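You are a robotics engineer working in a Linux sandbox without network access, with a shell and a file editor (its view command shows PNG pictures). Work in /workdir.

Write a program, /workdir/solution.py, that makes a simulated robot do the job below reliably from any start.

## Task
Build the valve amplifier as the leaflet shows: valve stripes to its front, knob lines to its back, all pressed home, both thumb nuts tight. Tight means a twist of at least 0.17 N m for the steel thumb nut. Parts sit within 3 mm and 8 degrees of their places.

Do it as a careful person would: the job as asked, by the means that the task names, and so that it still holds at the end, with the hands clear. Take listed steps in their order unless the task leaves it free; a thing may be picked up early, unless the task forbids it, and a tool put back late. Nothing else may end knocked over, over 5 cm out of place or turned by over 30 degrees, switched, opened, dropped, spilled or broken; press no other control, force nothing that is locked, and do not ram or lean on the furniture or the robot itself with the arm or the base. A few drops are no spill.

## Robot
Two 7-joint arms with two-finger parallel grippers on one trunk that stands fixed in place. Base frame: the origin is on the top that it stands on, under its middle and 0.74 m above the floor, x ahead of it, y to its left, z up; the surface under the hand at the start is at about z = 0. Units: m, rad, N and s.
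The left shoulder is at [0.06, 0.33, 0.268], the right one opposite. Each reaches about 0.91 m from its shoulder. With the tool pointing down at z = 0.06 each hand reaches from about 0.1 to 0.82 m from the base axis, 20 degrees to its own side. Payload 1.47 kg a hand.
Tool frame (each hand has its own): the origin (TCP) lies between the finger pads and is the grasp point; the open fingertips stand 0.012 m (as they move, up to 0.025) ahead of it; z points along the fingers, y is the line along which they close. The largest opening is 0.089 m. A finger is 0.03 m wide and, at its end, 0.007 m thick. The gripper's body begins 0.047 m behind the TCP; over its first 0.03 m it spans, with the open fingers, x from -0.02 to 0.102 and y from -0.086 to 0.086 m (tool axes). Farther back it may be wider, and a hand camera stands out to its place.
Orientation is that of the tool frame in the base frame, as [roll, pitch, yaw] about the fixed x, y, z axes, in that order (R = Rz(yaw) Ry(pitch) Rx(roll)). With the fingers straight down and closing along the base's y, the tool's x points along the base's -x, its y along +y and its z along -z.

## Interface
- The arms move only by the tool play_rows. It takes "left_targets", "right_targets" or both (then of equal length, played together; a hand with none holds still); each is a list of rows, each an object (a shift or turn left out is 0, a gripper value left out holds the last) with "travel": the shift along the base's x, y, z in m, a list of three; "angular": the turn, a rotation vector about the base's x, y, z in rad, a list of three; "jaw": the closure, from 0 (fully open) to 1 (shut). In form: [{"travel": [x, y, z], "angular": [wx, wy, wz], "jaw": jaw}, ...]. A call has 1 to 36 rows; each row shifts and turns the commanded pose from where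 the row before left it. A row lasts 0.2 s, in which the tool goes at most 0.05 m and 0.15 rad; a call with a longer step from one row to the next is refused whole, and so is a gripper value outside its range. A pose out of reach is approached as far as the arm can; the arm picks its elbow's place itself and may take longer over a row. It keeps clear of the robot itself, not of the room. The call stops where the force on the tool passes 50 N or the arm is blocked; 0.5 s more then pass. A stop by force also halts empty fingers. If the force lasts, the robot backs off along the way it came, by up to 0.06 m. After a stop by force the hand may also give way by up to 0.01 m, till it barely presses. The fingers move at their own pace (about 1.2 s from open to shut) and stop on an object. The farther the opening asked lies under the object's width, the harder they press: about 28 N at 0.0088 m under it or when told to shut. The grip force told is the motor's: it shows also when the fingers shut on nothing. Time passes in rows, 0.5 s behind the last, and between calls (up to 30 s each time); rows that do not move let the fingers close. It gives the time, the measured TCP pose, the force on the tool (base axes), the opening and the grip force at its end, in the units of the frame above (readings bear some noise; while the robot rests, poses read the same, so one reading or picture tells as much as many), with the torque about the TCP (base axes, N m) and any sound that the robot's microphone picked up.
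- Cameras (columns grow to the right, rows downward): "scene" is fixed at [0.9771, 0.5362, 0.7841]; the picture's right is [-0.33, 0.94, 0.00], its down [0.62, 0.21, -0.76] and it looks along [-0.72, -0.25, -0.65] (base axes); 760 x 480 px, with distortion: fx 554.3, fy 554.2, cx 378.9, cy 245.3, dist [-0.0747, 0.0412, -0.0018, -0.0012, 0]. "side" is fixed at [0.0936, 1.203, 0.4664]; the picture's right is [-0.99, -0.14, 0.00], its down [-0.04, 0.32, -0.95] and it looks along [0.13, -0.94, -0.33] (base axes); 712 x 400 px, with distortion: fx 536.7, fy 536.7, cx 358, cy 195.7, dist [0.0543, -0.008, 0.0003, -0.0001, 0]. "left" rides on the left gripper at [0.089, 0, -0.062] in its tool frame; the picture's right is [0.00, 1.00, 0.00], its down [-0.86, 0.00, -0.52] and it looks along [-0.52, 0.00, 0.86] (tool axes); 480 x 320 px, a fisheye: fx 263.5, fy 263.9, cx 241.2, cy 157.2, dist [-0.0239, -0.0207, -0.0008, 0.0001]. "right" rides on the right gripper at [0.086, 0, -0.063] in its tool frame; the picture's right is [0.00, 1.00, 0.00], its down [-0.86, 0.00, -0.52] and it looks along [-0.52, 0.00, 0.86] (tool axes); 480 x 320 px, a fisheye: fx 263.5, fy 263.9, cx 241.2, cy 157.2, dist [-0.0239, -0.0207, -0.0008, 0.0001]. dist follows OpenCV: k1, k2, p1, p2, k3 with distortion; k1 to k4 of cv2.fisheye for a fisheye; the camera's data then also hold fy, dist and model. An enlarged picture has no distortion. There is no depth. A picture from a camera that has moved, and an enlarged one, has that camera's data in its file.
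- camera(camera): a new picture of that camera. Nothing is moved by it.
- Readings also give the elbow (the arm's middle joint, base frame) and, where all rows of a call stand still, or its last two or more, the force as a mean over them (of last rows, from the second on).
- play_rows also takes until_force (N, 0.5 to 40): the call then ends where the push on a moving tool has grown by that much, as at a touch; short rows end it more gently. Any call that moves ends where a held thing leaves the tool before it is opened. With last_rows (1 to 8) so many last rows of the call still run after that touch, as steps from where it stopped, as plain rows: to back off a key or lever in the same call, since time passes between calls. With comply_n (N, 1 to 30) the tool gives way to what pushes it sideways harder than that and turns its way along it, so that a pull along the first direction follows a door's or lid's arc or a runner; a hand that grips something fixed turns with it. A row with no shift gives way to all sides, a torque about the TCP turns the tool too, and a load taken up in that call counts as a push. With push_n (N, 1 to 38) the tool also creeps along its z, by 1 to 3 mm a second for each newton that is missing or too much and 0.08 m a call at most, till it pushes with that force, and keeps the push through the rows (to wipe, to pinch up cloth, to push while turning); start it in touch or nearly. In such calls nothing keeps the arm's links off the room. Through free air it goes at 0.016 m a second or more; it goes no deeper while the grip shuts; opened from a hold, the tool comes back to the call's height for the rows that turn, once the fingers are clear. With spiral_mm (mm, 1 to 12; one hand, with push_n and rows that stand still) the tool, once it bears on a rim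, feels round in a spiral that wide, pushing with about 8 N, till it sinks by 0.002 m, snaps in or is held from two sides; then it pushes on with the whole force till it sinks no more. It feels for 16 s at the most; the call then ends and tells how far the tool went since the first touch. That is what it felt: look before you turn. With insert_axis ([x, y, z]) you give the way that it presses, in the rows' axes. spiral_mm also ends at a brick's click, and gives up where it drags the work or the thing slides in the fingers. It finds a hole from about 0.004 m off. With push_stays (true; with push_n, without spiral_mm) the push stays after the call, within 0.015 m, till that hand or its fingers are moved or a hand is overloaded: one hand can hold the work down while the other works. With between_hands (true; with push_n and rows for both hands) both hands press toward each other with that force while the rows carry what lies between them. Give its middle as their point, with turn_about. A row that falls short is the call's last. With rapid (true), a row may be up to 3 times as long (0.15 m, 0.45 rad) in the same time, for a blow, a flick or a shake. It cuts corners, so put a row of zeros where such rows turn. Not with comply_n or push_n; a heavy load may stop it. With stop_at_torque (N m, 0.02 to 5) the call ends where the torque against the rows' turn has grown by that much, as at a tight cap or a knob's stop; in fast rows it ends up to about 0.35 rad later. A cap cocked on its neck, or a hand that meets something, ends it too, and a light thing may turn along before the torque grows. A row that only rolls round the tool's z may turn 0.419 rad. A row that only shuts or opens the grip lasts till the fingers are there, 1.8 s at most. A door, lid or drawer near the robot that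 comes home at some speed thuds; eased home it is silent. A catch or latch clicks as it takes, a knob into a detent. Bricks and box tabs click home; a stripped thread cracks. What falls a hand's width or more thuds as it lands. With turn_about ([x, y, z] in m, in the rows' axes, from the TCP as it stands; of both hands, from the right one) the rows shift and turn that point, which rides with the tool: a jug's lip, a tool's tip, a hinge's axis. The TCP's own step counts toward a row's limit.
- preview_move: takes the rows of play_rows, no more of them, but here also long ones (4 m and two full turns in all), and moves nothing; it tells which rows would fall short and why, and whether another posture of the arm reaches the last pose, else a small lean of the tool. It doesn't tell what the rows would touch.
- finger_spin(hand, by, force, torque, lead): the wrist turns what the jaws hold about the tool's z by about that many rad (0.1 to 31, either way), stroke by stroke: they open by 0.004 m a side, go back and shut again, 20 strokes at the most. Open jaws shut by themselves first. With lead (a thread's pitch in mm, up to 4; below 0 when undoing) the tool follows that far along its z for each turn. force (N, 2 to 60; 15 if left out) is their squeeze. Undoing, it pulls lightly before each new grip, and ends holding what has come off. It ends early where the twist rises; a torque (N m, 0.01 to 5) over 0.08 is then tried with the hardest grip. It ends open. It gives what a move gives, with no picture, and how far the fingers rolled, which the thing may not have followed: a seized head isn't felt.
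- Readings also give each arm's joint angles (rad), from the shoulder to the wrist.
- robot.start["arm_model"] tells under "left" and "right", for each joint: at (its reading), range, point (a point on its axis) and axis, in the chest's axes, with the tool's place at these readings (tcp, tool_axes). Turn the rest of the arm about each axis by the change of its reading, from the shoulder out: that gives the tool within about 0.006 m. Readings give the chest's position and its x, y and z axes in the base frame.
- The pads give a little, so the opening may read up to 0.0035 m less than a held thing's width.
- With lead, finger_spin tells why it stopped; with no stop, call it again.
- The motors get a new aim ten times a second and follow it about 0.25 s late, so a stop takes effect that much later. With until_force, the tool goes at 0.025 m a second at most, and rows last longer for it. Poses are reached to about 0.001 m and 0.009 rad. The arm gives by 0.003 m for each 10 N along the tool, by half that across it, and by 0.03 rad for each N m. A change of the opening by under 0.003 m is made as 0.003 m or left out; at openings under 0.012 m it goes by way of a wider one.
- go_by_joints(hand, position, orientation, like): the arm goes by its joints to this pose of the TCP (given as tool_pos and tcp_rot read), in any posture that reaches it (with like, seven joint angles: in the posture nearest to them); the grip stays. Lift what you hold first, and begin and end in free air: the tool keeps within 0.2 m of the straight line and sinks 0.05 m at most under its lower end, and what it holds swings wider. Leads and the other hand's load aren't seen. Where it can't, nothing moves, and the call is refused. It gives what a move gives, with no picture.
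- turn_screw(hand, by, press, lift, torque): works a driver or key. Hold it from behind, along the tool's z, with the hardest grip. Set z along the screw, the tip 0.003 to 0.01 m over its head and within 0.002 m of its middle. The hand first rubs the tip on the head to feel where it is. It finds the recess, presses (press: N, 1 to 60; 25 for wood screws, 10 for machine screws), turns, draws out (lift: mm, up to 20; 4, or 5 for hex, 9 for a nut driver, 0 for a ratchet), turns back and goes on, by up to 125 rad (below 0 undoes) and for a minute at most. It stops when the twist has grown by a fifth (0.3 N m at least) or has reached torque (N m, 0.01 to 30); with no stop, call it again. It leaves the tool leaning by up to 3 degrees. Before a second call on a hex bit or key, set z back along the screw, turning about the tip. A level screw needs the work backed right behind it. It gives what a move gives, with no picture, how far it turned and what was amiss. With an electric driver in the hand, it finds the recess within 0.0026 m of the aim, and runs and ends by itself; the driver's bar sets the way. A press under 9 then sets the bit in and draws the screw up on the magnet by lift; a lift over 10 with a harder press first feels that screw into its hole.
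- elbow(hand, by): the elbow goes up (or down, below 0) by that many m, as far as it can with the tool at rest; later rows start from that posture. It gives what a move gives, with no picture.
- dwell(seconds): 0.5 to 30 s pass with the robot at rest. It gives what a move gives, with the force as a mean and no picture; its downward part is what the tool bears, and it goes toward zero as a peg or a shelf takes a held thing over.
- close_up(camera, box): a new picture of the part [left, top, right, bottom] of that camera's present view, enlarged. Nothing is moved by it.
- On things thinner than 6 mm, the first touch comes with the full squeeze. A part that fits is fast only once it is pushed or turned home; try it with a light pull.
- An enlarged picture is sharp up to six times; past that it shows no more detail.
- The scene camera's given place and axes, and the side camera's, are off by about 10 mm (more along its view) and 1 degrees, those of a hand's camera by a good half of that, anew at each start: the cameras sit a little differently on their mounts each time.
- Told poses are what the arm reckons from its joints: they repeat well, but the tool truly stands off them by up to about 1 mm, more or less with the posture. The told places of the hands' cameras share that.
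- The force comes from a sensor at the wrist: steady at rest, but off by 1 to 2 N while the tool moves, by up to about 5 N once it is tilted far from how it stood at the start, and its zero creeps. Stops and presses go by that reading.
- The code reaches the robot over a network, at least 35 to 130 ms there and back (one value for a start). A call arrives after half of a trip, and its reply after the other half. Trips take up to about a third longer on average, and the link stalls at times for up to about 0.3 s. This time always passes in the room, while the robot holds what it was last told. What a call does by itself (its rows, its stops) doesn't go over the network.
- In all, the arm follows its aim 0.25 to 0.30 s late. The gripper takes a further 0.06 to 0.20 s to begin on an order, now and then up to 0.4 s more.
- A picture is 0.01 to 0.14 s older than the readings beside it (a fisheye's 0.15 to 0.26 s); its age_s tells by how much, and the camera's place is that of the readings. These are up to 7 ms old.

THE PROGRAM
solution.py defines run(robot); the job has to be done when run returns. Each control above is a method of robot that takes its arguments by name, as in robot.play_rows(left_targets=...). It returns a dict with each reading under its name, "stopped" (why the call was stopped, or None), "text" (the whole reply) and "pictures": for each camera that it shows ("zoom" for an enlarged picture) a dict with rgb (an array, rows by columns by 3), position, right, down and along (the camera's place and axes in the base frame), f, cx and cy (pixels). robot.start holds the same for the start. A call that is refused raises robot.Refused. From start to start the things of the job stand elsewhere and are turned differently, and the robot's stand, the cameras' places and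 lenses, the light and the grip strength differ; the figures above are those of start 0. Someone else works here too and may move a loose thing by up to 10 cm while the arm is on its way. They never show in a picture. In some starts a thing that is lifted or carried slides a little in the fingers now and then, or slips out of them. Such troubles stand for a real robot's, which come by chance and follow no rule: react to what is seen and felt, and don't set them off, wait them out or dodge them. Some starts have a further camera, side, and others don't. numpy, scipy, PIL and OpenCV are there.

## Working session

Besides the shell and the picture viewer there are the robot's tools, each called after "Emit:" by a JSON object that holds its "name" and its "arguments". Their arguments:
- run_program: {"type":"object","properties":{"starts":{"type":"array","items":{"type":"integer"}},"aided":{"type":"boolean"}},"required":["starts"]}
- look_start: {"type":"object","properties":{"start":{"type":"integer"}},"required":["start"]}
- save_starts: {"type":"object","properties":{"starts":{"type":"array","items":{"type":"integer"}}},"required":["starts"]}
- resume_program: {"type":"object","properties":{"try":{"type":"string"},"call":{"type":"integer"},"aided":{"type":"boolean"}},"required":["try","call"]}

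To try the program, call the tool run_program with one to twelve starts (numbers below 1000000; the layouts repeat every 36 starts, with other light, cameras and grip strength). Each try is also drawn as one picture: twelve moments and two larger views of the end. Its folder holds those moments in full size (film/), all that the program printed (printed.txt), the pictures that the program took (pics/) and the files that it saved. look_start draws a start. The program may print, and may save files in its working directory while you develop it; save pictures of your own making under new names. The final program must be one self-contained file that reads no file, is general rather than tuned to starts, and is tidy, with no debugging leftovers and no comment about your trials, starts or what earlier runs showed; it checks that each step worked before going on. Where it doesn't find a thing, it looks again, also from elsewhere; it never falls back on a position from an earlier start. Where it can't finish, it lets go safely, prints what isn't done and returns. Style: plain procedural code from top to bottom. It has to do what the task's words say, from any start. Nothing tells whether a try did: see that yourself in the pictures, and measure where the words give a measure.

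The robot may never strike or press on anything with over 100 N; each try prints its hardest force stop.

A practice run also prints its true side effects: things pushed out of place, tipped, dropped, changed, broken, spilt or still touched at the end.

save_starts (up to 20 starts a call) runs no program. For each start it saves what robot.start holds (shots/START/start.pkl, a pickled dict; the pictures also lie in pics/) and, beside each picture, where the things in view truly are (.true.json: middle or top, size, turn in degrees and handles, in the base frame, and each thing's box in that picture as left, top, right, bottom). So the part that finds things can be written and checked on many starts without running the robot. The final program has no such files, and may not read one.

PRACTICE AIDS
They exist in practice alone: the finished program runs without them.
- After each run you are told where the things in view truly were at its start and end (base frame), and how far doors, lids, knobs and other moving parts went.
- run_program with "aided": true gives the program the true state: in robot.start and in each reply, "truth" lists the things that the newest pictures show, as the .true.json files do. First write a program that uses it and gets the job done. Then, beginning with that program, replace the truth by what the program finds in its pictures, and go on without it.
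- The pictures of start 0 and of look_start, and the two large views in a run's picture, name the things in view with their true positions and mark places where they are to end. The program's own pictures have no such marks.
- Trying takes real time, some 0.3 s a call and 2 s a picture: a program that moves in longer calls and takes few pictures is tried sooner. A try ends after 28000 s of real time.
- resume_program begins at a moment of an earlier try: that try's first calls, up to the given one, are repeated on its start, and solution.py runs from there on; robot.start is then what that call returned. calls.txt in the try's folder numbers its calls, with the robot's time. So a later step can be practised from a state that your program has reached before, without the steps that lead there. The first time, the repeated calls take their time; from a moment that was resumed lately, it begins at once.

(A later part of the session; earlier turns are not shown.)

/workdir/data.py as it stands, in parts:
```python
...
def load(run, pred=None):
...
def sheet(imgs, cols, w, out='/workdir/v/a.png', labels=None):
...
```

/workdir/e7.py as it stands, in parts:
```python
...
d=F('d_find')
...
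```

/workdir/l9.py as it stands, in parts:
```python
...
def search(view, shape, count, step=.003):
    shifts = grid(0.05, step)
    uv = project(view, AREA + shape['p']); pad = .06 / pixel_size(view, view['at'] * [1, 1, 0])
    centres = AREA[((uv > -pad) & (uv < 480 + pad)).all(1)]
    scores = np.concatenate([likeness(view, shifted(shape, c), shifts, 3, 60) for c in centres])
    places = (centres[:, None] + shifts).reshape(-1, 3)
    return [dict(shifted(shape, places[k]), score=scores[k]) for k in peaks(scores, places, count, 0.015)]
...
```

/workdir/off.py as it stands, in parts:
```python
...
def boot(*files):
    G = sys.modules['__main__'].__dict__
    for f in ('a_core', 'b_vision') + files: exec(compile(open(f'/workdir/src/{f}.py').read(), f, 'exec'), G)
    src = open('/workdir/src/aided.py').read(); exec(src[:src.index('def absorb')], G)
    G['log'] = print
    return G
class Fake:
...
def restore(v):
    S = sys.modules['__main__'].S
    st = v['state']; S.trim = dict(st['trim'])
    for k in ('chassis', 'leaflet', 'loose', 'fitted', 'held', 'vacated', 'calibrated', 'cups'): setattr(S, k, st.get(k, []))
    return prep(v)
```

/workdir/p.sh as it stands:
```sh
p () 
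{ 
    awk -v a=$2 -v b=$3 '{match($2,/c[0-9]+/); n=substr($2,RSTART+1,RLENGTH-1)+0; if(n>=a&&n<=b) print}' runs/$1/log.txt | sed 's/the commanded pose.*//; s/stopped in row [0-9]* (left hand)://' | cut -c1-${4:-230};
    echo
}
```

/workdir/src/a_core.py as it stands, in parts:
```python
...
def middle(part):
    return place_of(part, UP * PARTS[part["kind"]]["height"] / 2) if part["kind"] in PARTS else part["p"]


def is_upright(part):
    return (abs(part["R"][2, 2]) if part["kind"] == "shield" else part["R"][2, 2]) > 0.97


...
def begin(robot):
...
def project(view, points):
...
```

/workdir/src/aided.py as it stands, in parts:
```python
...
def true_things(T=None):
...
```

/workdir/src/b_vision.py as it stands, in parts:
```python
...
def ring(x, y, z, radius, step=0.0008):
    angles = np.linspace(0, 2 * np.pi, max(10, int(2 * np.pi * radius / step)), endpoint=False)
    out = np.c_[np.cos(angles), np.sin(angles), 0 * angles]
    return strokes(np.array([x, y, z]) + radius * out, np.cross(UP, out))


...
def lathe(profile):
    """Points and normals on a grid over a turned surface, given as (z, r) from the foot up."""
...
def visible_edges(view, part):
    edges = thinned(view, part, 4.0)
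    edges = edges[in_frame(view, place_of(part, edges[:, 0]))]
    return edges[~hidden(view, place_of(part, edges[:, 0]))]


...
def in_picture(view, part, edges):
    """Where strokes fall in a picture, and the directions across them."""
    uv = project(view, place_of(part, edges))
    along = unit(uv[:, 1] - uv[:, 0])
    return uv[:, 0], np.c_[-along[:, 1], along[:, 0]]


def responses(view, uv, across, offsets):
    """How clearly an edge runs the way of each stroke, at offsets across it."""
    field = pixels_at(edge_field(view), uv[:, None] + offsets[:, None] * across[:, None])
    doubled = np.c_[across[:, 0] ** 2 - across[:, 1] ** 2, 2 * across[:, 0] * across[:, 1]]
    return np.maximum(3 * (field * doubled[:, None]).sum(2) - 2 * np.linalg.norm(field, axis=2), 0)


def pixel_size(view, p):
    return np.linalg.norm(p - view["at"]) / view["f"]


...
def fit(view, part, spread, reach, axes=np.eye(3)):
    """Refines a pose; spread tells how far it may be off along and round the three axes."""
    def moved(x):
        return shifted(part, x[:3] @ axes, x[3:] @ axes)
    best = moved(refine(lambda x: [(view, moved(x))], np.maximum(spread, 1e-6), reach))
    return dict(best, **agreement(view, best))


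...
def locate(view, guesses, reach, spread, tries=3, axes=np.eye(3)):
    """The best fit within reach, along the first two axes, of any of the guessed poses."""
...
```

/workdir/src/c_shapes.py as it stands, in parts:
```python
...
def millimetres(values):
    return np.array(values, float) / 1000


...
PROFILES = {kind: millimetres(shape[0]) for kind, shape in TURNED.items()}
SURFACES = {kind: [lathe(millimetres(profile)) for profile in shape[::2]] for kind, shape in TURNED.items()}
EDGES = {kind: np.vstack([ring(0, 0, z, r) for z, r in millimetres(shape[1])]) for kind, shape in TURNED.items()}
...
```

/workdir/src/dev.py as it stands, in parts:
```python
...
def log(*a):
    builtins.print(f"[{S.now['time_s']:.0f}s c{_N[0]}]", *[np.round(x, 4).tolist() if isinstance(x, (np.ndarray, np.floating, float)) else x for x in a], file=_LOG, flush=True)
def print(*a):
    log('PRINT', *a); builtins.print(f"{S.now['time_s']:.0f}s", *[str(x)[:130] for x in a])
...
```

View /workdir/runs/022_start155/film.png

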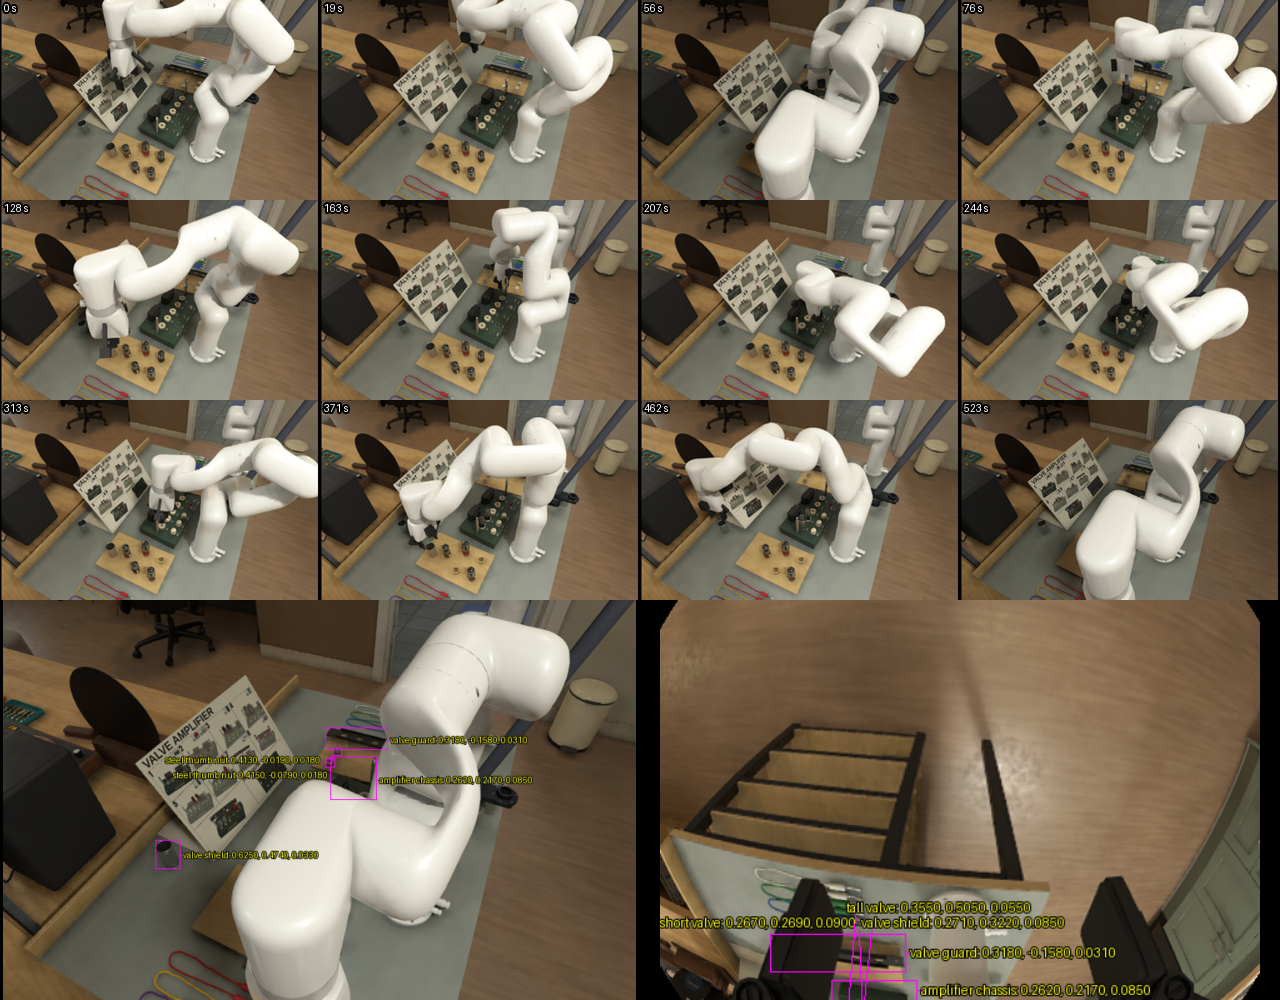

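```bash
cd /workdir && . ./p.sh; grep "RECOGNISE nut\|EXAMINE nut\|STOCK" runs/022_start152/log.txt | head -14 | cut -c1-210; n=$(grep "PRINT second" runs/022_start160/log.txt | head -1 | sed -E 's/.* c([0-9]+)\].*/\1/'); p 022_start160 $((n-10)) $((n+16)) 230 | grep -v "swing/rise"; n=$(grep "PRINT GAIN" runs/022_start160/log.txt | head -1 | sed -E 's/.* c([0-9]+)\].*/\1/'); p 022_start160 $((n-6)) $((n)) 230; grep -h -B3 "PRINT Setback: go_by" runs/022_start1{60,32,61}/log.txt | cut -c1-200; cat > s1.py <<'E'
from data import *
a=load('022_start152',lambda d:d['time']>745 and 'examine' in d['stack'])[:4]
b=load('022_start160',lambda d:d['time']>815 and d['time']<852)
b=[v for v in b if 'overview' not in v['stack']][:4]
V=a+b
sheet([v['rgb'] for v in V],4,380,labels=[f"{v['run'][4:]} c{v['call']} {'/'.join(v['stack'][-2:])}" for v in V])
E
python s1.py
```

```text
[150s c74] RECOGNISE nut  1.40 [0.417, -0.035, 0.015] -> nut sc 0.68/0.59 at [0.4163, -0.0352, 0.0155] yaw -92 tilt 0 ERR [0.3, -2.2, -2.5] yaw -0.9 truetilt 0
[156s c81] RECOGNISE nut  1.22 [0.425, -0.082, 0.016] -> nut sc 0.49/0.28 at [0.4253, -0.0838, 0.0162] yaw -92 tilt 0 ERR [1.3, -3.8, -1.8] yaw -90.9 truetilt 0
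[156s c82] STOCK ['cap', 'fat', 'guard', 'knob', 'knob', 'knob', 'nut', 'nut', 'shield', 'shield', 'short', 'short', 'tall', 'tall'] leaflet [0.5008, 0.2099, 0.009] cpu 62.2554
[569s c315] RECOGNISE nut  0.68 [0.416, -0.035, 0.015] -> nut sc 0.63/0.49 at [0.4161, -0.0333, 0.0169] yaw -92 tilt 0 ERR [0.1, -0.3, -1.1] yaw -0.9 truetilt 0
[569s c315] EXAMINE nut sc 0.63/0.50 at [0.4164, -0.0336, 0.0175] yaw -92 tilt 0 ERR [0.4, -0.6, -0.5] yaw -0.9 truetilt 0
[753s c340] RECOGNISE nut  0.49 [0.425, -0.084, 0.016] -> nut sc 0.45/0.24 at [0.4247, -0.0809, 0.018] yaw -92 tilt 0 ERR [0.7, -0.9, -0.0] yaw -90.9 truetilt 0
[774s c350] RECOGNISE nut T 1.58 [0.407, -0.178, 0.018] -> knob sc 0.43/0.22 at [0.4051, -0.1651, 0.0199] yaw 147 tilt 91 ERR [210.1, -355.1, -44.1] yaw -122.0 truetilt 0
[774s c351] RECOGNISE nut T 1.47 [0.407, -0.163, 0.017] -> nut sc 0.41/0.20 at [0.4055, -0.1671, 0.018] yaw -12 tilt 91 ERR [-18.5, -87.1, -0.0] yaw -11.4 truetilt 0
[777s c353] RECOGNISE nut T 1.29 [0.179, -0.187, 0.021] -> nut sc 0.33/0.23 at [0.1801, -0.1898, 0.0198] yaw -92 tilt 58 ERR [-243.9, -109.8, 1.8] yaw -91.1 truetilt 0
[777s c354] RECOGNISE nut T 1.18 [0.391, -0.181, 0.018] -> knob sc 0.31/0.12 at [0.4028, -0.1645, 0.0195] yaw -0 tilt 104 ERR [207.8, -354.5, -44.5] yaw 90.8 truetilt 0
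[791s c362] RECOGNISE nut  0.98 [0.261, 0.188, 0.166] -> nut sc 0.22/0.09 at [0.2504, 0.2051, 0.1705] yaw -3 tilt 87 ERR [-10.6, -129.9, 4.5] yaw 62.4 truetilt 0
[793s c364] RECOGNISE nut T 0.95 [0.282, 0.217, 0.173] -> nut sc 0.21/0.07 at [0.2912, 0.2188, 0.1661] yaw -92 tilt 0 ERR [30.2, -116.2, 0.1] yaw -26.9 truetilt 0
[798s c366] RECOGNISE nut T 0.80 [0.207, -0.144, 0.017] -> cup sc 0.15/0.00 at [0.2273, -0.1604, 0.0093] yaw 0 tilt 0
[803s c370] RECOGNISE nut T 0.79 [0.383, -0.145, 0.021] -> knob sc 0.25/0.14 at [0.3981, -0.1604, 0.0199] yaw 180 tilt 105 ERR [203.1, -350.4, -44.1] yaw -89.2 truetilt 0
[818s c411]  . pick_toppled/travel l [0.212, 0.5373, 0.098] F [-0.7, 0.4, 0.7] w 0.0492 q3,7 -0.028 0.117 
[818s c412] RECOGNISE tall T 0.49 [0.252, 0.528, 0.022] -> tall sc 0.44/0.32 at [0.252, 0.528, 0.0235] yaw -117 tilt 91 ERR [1.0, -1.0, -0.5] yaw -97.2 truetilt 91
[818s c412] EXAMINE tall sc 0.44/0.34 at [0.252, 0.5284, 0.0238] yaw -172 tilt 91 ERR [1.0, -0.6, -0.2] yaw -152.3 truetilt 91
[821s c413]  . pick_toppled/travel l [0.249, 0.5227, 0.098] F [-0.8, 0.4, 0.4] w 0.0492 q3,7 0.016 0.185 
[821s c414] EXAMINE tall sc 0.46/0.38 at [0.2518, 0.5284, 0.0238] yaw -173 tilt 91 ERR [0.8, -0.6, -0.2] yaw -152.8 truetilt 91
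[821s c415]   HOLD left [0.2441, 0.5085, 0.0377] psi 69 lean -0.34 w 0.029 mid [0.025, 0.0, 0.006] stand 101.6
[824s c416]  . take/travel l [0.2438, 0.5081, 0.0991] F [-0.7, 0.5, 0.7] w 0.0432 q3,7 0.11 0.232 
[828s c417]  . take/feel_along l [0.2433, 0.5078, 0.0364] F [-0.5, 0.4, 0.2] w 0.0432 q3,7 0.106 0.213 
[830s c418]  . take/set_fingers l [0.2438, 0.5081, 0.0374] F [-0.3, 0.7, 1.3] w 0.0313 q3,7 0.106 0.215 
[830s c419]  . take/rise l [0.2432, 0.5076, 0.0454] F [-0.5, 0.3, 0.1] w 0.0313 q3,7 0.105 0.218 
[832s c420]  . take/rise l [0.2437, 0.5085, 0.0548] F [-0.5, 0.4, 0.0] w 0.0313 q3,7 0.101 0.22 
[834s c421] PRINT second tall valve: the left hand could not rise:  the held thing left the tool; 
[835s c422]  . let_go/set_fingers l [0.2439, 0.508, 0.2357] F [-0.8, 0.1, 0.6] w 0.04 q3,7 0.08 0.271 
[837s c423]  . recover/rise l [0.2436, 0.5078, 0.256] F [-0.5, 0.0, 0.6] w 0.04 q3,7 0.073 0.278 
[840s c425]  . overview/swing l [0.3814, 0.4383, 0.3633] F [-0.6, 0.4, 0.5] w 0.04 q3,7 0.026 1.484 
[841s c426]  . search_for/overview l [0.3802, 0.4379, 0.364] F [-0.4, 0.3, 0.7] w 0.0 q3,7 0.028 1.484 
[849s c430]  . look_at/travel l [0.3675, 0.6074, 0.3131] F [-0.6, 0.7, 0.9] w 0.0 q3,7 -0.433 0.932 
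[849s c431] RECOGNISE tall  1.58 [0.368, 0.497, 0.051] -> cup sc 0.47/0.00 at [0.3614, 0.5016, 0.0133] yaw -0 tilt 0
[849s c432] RECOGNISE tall  1.54 [0.3, 0.541, 0.051] -> cup sc 0.51/0.00 at [0.2925, 0.5477, 0.0154] yaw -0 tilt 0
[849s c433] RECOGNISE tall T 1.26 [0.23, 0.519, 0.023] -> tall sc 0.54/0.47 at [0.2301, 0.5177, 0.0231] yaw 115 tilt 90 ERR [0.1, -0.3, -1.9] yaw 169.3 truetilt 91
[849s c433] PRINT second tall valve: the hand cannot get round the tall as it lies
[855s c434]  . recover/rise l [0.3674, 0.6073, 0.333] F [-0.3, 0.4, 0.5] w 0.0 q3,7 -0.428 0.93 
[857s c435]  . search_for/overview l [0.38, 0.4375, 0.3639] F [-0.6, 0.5, 0.6] w 0.0 q3,7 0.023 1.484 

[260s c114]  . travel/swing l [0.2942, -0.0247, 0.3192] F [-0.2, 0.4, 0.5] w 0.0 q3,7 0.038 1.651 
[262s c115]  . pick_upright/travel l [0.293, -0.0244, 0.08] F [0.0, 0.3, 0.5] w 0.0416 q3,7 0.087 1.557 
[262s c116] RECOGNISE knob  0.62 [0.292, -0.026, 0.014] -> knob sc 0.60/0.50 at [0.2931, -0.0263, 0.0168] yaw -106 tilt 0 ERR [-0.9, -1.3, -1.2] yaw 22.7 truetilt 0
[262s c116] EXAMINE knob sc 0.60/0.52 at [0.2938, -0.0257, 0.018] yaw -106 tilt 1 ERR [-0.2, -0.7, -0.0] yaw 22.7 truetilt 0
[262s c116]   mark 1.11 yaw -128.4
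[262s c116]   grasp 2.9016 left [42.0, 64.0] 0.0
[265s c117]  . take/travel l [0.2928, -0.0261, 0.084] F [-0.1, 0.5, 0.6] w 0.0416 q3,7 0.087 1.733 
[268s c118]  . take/feel_along l [0.2932, -0.0252, 0.0383] F [0.0, 0.4, 0.4] w 0.0416 q3,7 0.084 1.747 
[270s c119]  . take/set_fingers l [0.2932, -0.0251, 0.0383] F [-0.1, 0.3, 0.5] w 0.0 q3,7 0.084 1.74 
[271s c120]  . take/set_fingers l [0.2932, -0.0251, 0.0382] F [-0.2, 0.5, 0.5] w 0.034 q3,7 0.084 1.74 
[271s c120] PRINT GAIN knob: the fingers missed the knob

[130s c69] RECOGNISE short  0.97 [0.29, 0.545, 0.044] -> short sc 0.56/0.51 at [0.2912, 0.5442, 0.0472] yaw -106 tilt 0 ERR [1.2, -0.8, 0.2] yaw 13.7 truetilt 0
[138s c70]  . look_at/travel l [0.4688, 0.0691, 0.306] F [-0.1, -0.1, 0.4] w 0.0 q3,7 0.307 1.621 
[138s c71] RECOGNISE short  0.93 [0.412, -0.028, 0.044] -> cup sc 0.29/0.00 at [0.4141, -0.0235, 0.0077] yaw 0 tilt 0
[138s c72] PRINT Setback: go_by_joints was refused: it found no way there; nothing moved
--
[172s c87] RECOGNISE knob  1.19 [0.22, -0.027, 0.017] -> knob sc 0.70/0.65 at [0.2201, -0.029, 0.0166] yaw -91 tilt 0 ERR [0.1, 1.0, -1.4] yaw -31.3 truetilt 0
[208s c88]  . look_at/travel l [0.3044, 0.7774, 0.3012] F [0.1, -0.2, 0.7] w 0.0 q3,7 -1.236 0.641 
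[208s c89] RECOGNISE tall T 0.93 [0.28, 0.734, 0.021] -> fat sc 0.26/0.10 at [0.2814, 0.724, 0.0282] yaw -119 tilt 80 ERR [-8.6, 269.0, -29.8] yaw -63.7 truetilt 0
[208s c90] PRINT Setback: go_by_joints was refused: it found no way there; nothing moved
--
[71s c43]  . calibrate/travel r [0.2627, 0.1405, 0.1408] F [0.0, -0.2, 0.0] w 0.0889 q3,7 0.859 -1.868 head pan, tilt: [0.276, 1.061]
[71s c44] CALIB right [-2.3942, -2.8726, 5.822, -0.3614, 3.4951, 2.0778] chassis sc 0.00/0.00 at [0.2727, 0.1927, 0.0] yaw -102 tilt 0 ERR [-0.3, 0.7, -0.0] yaw 0.1 truetilt 0
[73s c45]  . swing/rise r [0.2631, 0.1405, 0.3011] F [0.1, -0.3, 0.4] w 0.0889 q3,7 0.937 -1.993 head pan, tilt: [0.276, 1.061]
[73s c46] PRINT Setback: go_by_joints was refused: it found no way there; nothing moved
```

View /workdir/v/a.png

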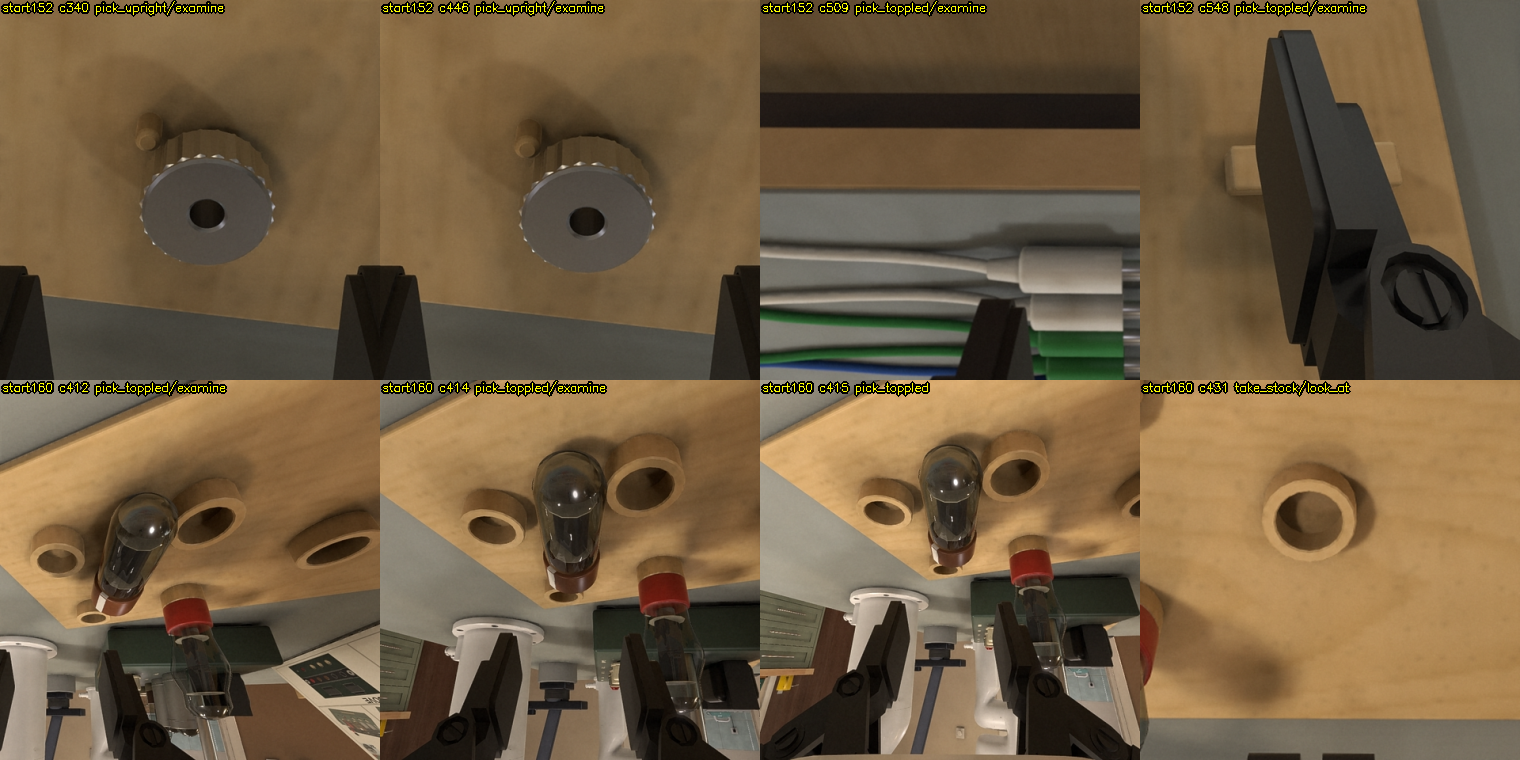

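```bash
cd /workdir && . ./p.sh; p 022_start161 45 49 170; cat > s3.py <<'E'
from off import *
import os
boot('c_shapes','d_find','e_work')
runs=[r for r in sorted(os.listdir('runs')) if r[:3] in('021','022')]
data=[]
for run in runs:
    begin(Fake(run))
    for v in load(run,lambda d:d['stack'][-1:] in (['examine'],['inspect_seat']) or 'take_stock' in d['stack'] and 'overview' not in d['stack']):
        if v['dist'] is not None: continue
        v=restore(v)
        T=[t for t in true_things(v['truth'] or []) if t['kind']=='nut']
        for t in T:
            uv=project(v,middle(t)); c=np.array(v['rgb'].shape[1::-1])/2
            if np.linalg.norm(uv-c)<60 and np.linalg.norm(middle(t)-v['at'])<.5: 
                v['cache']={}; data.append((v,t))
print(len(data)); pickle.dump(data,open('nuts.pkl','wb'))
E
python s3.py; cat > s4.py <<'E'
from off import *
boot('c_shapes','d_find','e_work')
data=pickle.load(open('nuts.pkl','rb'))
begin(Fake(data[0][0]['run']))
rows=[]
for v,t in data:
    f=locate(v,[t],0.006,[.002,.002,.002,.02,.02,.02])
    e=visible_edges(v,f); uv,ac=in_picture(v,f,e); slack=max(1.0,0.0003/pixel_size(v,f['p'])); b=responses(v,uv,ac,np.linspace(-slack,slack,5)).max(1)
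    img=v['rgb'].copy()
    for (u,w),x in zip(uv,b): cv2.circle(img,(int(u),int(w)),1,(0,255,0) if x>.3 else (255,0,0),-1)
    c=uv.mean(0).astype(int); h=int(np.ptp(uv,axis=0).max()*.7); img=img[max(c[1]-h,0):c[1]+h,max(c[0]-h,0):c[0]+h]
    rows.append((f['proof'],f['score'],v['run'][4:],v['stack'][-1],img))
rows.sort(key=lambda r:r[0])
print([round(float(r[0]),2) for r in rows])
sheet([r[4] for r in rows[:18]],6,250,labels=['%.2f %.2f\n%s %s'%r[:4] for r in rows[:18]])
E
python s4.py
```

```text
[73s c45]  . swing/rise r [0.2631, 0.1405, 0.3011] F [0.1, -0.3, 0.4] w 0.0889 q3,7 0.937 -1.993 head pan, tilt: [0.276, 1.061]
[73s c46] PRINT Setback: go_by_joints was refused: it found no way there; nothing moved
[77s c47]  . park/swing r [0.1079, -0.7268, 0.3282] F [0.2, 0.0, 0.1] w 0.0889 q3,7 -0.049 0.014 head pan, tilt: [0.276, 1.061]
[80s c48]  . travel/swing l [0.2735, 0.1925, 0.3195] F [0.0, 0.3, -0.1] w 0.0 q3,7 -0.01 -2.089 head pan, tilt: [0.276, 1.061]
[82s c49]  . calibrate/travel l [0.2729, 0.1931, 0.1409] F [-0.1, 0.1, -0.1] w 0.0889 q3,7 -0.033 -2.084 head pan, tilt: [0.276, 1.061]

126
[0.21, 0.21, 0.24, 0.24, 0.24, 0.24, 0.25, 0.26, 0.27, 0.28, 0.28, 0.29, 0.29, 0.29, 0.29, 0.3, 0.3, 0.31, 0.32, 0.32, 0.32, 0.33, 0.33, 0.33, 0.34, 0.34, 0.34, 0.34, 0.34, 0.34, 0.35, 0.36, 0.36, 0.36, 0.37, 0.38, 0.38, 0.38, 0.38, 0.39, 0.39, 0.39, 0.39, 0.39, 0.4, 0.4, 0.4, 0.4, 0.41, 0.41, 0.41, 0.41, 0.42, 0.42, 0.42, 0.42, 0.43, 0.43, 0.43, 0.43, 0.43, 0.43, 0.43, 0.44, 0.44, 0.45, 0.46, 0.46, 0.46, 0.47, 0.48, 0.48, 0.48, 0.48, 0.48, 0.48, 0.48, 0.49, 0.49, 0.49, 0.5, 0.5, 0.51, 0.51, 0.51, 0.52, 0.53, 0.53, 0.53, 0.54, 0.55, 0.55, 0.55, 0.56, 0.56, 0.56, 0.56, 0.57, 0.57, 0.57, 0.57, 0.57, 0.57, 0.58, 0.58, 0.58, 0.58, 0.59, 0.59, 0.59, 0.59, 0.59, 0.6, 0.61, 0.61, 0.61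, 0.62, 0.62, 0.62, 0.62, 0.63, 0.63, 0.63, 0.63, 0.63, 0.64]
```

View /workdir/v/a.png

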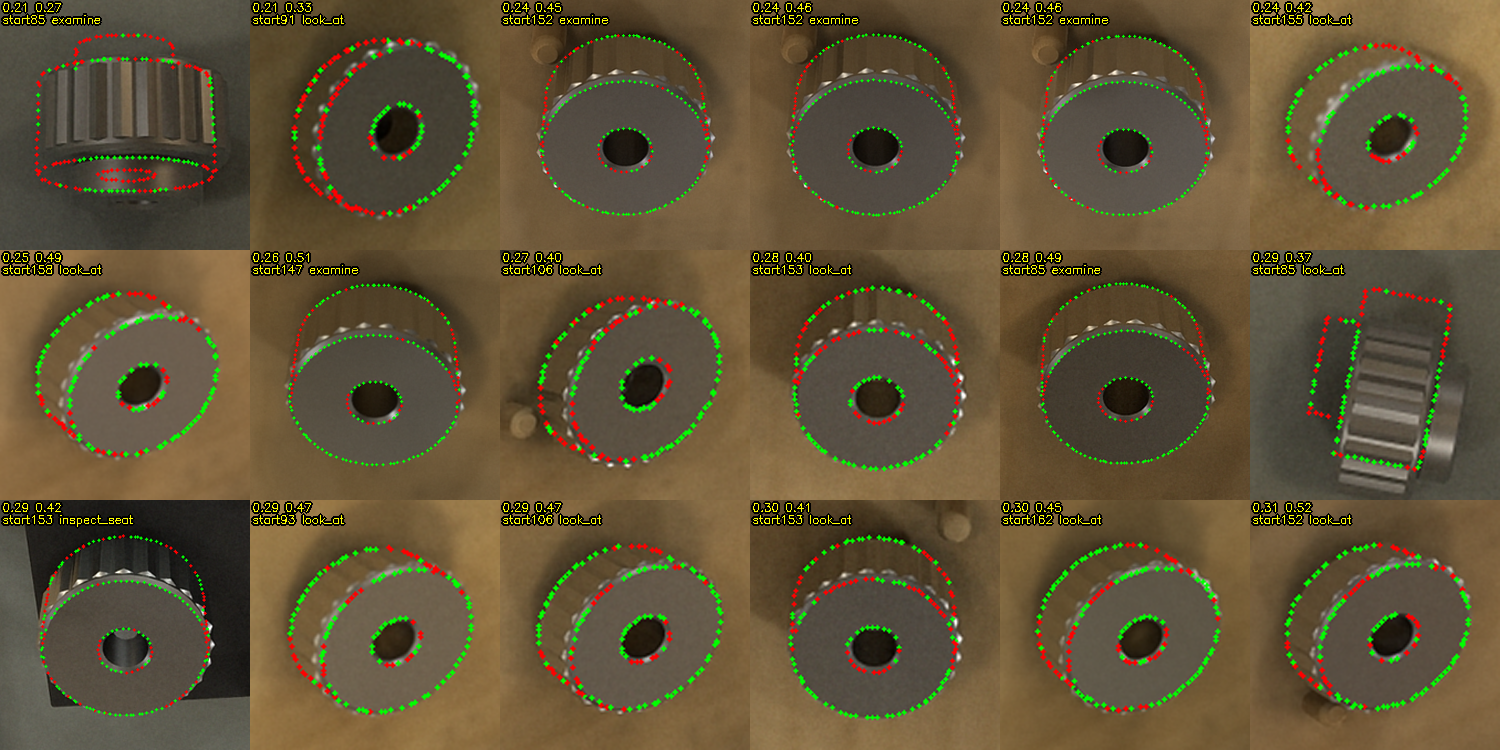

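```bash
cd /workdir && cat > s5.py <<'E'
from off import *
boot('c_shapes','d_find','e_work')
data=[(v,t) for v,t in pickle.load(open('nuts.pkl','rb')) if is_upright(t)][::2]
begin(Fake(data[0][0]['run']))
def setm(hole,top,outer,hz=17):
    shape=([(0, 0), (0, 7), (4.6, 7), (4.7, outer), (16.5, outer), (17, top), (17, 0)],[(0, 3.9), (0, 7), (4.7, outer), (17, top), (hz, hole)])
    PROFILES['nut']=millimetres(shape[0]); SURFACES['nut']=[lathe(millimetres(shape[0]))]; EDGES['nut']=np.vstack([ring(0,0,z,r) for z,r in millimetres(shape[1])])
for par in eval(sys.argv[1]):
    setm(*par); P=[];E=[]
    for v,t in data:
        f=fit(v,locate(v,[t],0.006,[.002,.002,.002,.02,.02,.02],1),[.002,.002,.002,.02,.02,.02],.0005); P.append((f['proof'],f['score']))
        if np.linalg.norm(middle(t)-v['at'])<.2: E.append((middle(f)-middle(t))[2])
    P=np.array(P); print(par,np.percentile(P[:,0],[0,5,20,50]).round(2),np.percentile(P[:,1],[0,5,50]).round(2),'dz %.1f %.1f'%(np.mean(E)*1e3,np.std(E)*1e3),flush=True)
E
export OMP_NUM_THREADS=1; python s5.py "[(3.9,11.9,12.2),(3.6,11.9,12.2),(3.4,11.9,12.2),(3.4,11.9,12.2,16.7),(3.2,11.9,12.2,16.7)]" > /tmp/a & python s5.py "[(3.5,11.7,12.2),(3.5,11.5,12.2),(3.5,11.7,12.0),(3.5,11.7,12.4),(3.5,12.1,12.2)]"; wait; cat /tmp/a
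```

```text
(3.5, 11.7, 12.2) [0.26 0.29 0.35 0.44] [0.41 0.47 0.57] dz 0.3 0.5
(3.5, 11.5, 12.2) [0.24 0.28 0.36 0.44] [0.4  0.45 0.58] dz 1.0 0.5
(3.5, 11.7, 12.0) [0.24 0.28 0.36 0.42] [0.42 0.47 0.56] dz 1.3 0.5
(3.5, 11.7, 12.4) [0.23 0.26 0.33 0.43] [0.4  0.46 0.57] dz -0.7 0.5
(3.5, 12.1, 12.2) [0.28 0.3  0.36 0.43] [0.43 0.47 0.58] dz -1.2 0.6
(3.9, 11.9, 12.2) [0.24 0.27 0.34 0.43] [0.39 0.45 0.56] dz -0.2 0.5
(3.6, 11.9, 12.2) [0.25 0.3  0.35 0.44] [0.44 0.48 0.57] dz -0.3 0.5
(3.4, 11.9, 12.2) [0.24 0.3  0.36 0.44] [0.43 0.48 0.57] dz -0.5 0.6
(3.4, 11.9, 12.2, 16.7) [0.25 0.31 0.37 0.45] [0.43 0.49 0.58] dz -0.5 0.5
(3.2, 11.9, 12.2, 16.7) [0.26 0.31 0.35 0.43] [0.44 0.47 0.57] dz -0.4 0.5
```

```bash
cd /workdir && cat > s6.py <<'E'
import re,glob,numpy as np,sys
rows=[]
for f in glob.glob('runs/02[1-9]*/log.txt')+glob.glob('runs/03*/log.txt'):
    for l in open(f):
        m=re.search(r'(RECOGNISE .*->|EXAMINE) (\w+) sc ([\d.]+)/([\d.]+) at \[(.*?)\] yaw \S+ tilt (\d+)(?: ERR \[(.*?)\])?',l)
        if m and m[2]!='cup':
            e=np.linalg.norm(eval(m[7])) if m[7] else 999
            rows.append((m[1][:3],m[2],float(m[3]),float(m[4]),e<10,int(m[6])>15,f[5:].split('/')[0][9:],l.split(']')[0].split()[1]))
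for kind in ('knob','cap','nut','shield','short','tall','fat'):
    T=sorted([r for r in rows if r[1]==kind and r[4] and r[0]=='REC'],key=lambda r:r[2]+r[3]); Fa=sorted([r for r in rows if r[1]==kind and not r[4] and r[0]=='REC'],key=lambda r:-min(r[2]+r[3],2.7*r[3]))
    s=lambda R:' '.join('%.2f/%.2f%s(%s %s)'%(r[2],r[3],'T'*r[5],r[6],r[7]) for r in R)
    print(kind,len(T),'TRUE',s(T[:5]),'\n   FALSE',len(Fa),s(Fa[:7]))
E
python s6.py
```

```text
knob 135 TRUE 0.57/0.49(124 c78) 0.57/0.50(155 c81) 0.60/0.47(155 c122) 0.58/0.51(155 c103) 0.62/0.47(124 c69) 
   FALSE 60 0.46/0.33(152 c893) 0.46/0.30(152 c421) 0.46/0.30(152 c919) 0.44/0.27(85 c396) 0.51/0.24T(152 c816) 0.38/0.26T(152 c960) 0.34/0.28T(152 c431)
cap 44 TRUE 0.42/0.34(155 c74) 0.44/0.37(85 c56) 0.48/0.37(152 c82) 0.47/0.39(124 c72) 0.49/0.39(82 c68) 
   FALSE 0 
nut 86 TRUE 0.33/0.22(91 c58) 0.32/0.25T(85 c469) 0.39/0.26(106 c58) 0.40/0.26(153 c86) 0.41/0.26(96 c63) 
   FALSE 77 0.50/0.42(152 c623) 0.51/0.38(152 c895) 0.48/0.40(152 c696) 0.48/0.39(152 c865) 0.48/0.38(152 c660) 0.48/0.35(152 c722) 0.65/0.29T(152 c506)
shield 100 TRUE 0.28/0.03(160 c307) 0.48/0.39T(93 c65) 0.48/0.39T(93 c66) 0.54/0.38T(106 c215) 0.56/0.42T(82 c215) 
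   FALSE 29 0.34/0.22T(132 c93) 0.29/0.19T(160 c330) 0.26/0.15T(160 c111) 0.28/0.14T(93 c53) 0.22/0.13T(96 c309) 0.20/0.14T(96 c55) 0.28/0.12T(113 c81)
short 88 TRUE 0.41/0.36(159 c199) 0.46/0.39(159 c169) 0.54/0.49(98 c145) 0.56/0.48(124 c50) 0.56/0.49(91 c54) 
   FALSE 2 0.27/0.15T(160 c353) 0.20/0.11T(132 c95)
tall 104 TRUE 0.41/0.32T(124 c273) 0.44/0.32T(160 c412) 0.46/0.34T(124 c74) 0.44/0.37T(132 c323) 0.45/0.36T(96 c69) 
   FALSE 7 0.44/0.26(161 c74) 0.41/0.25(106 c52) 0.31/0.19T(160 c98) 0.35/0.15T(132 c97) 0.22/0.15T(160 c113) 0.20/0.14T(160 c106) 0.24/0.08T(160 c320)
fat 40 TRUE 0.38/0.31(159 c299) 0.45/0.40(155 c70) 0.45/0.43(91 c293) 0.47/0.42(147 c285) 0.47/0.42(98 c257) 
   FALSE 6 0.26/0.11T(132 c101) 0.26/0.10T(132 c89) 0.37/0.07T(132 c289) 0.27/0.05T(160 c321) 0.16/0.01T(132 c292) 0.18/0.01T(160 c354)
```

```bash
cd /workdir && cat > s7.py <<'E'
from off import *
import re
boot('c_shapes','d_find','e_work')
run='022_start152'; begin(Fake(run))
L={}
for l in open(f'runs/{run}/log.txt'):
    m=re.search(r' c(\d+)\] RECOGNISE .*-> (\w+) sc ([\d.]+)/([\d.]+) at \[(.*?)\] yaw \S+ tilt (\d+)(?: ERR \[(.*?)\])?',l)
    if m and m[2]!='cup' and float(m[4])>.23 and np.linalg.norm(eval(m[7]))>10: L[int(m[1])]=(m[2],m[3],m[4],np.array(eval(m[5])),m[6])
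seen=[];I=[];lab=[]
for v in load(run,lambda d:d['call'] in L):
    k,s,p,at,t=L[v['call']]
    if any(np.linalg.norm(at-q)<.01 for q in seen): continue
    seen.append(at); v=restore(v); c=project(v,at).astype(int); h=int(.03/pixel_size(v,at))
    I.append(v['rgb'][max(c[1]-h,0):c[1]+h,max(c[0]-h,0):c[0]+h]); lab.append(f"c{v['call']} {k} {s}/{p} t{t}\n{at.round(2)}")
sheet(I[:18],6,250,labels=lab)
E
python s7.py
```

```text
(no output)
```

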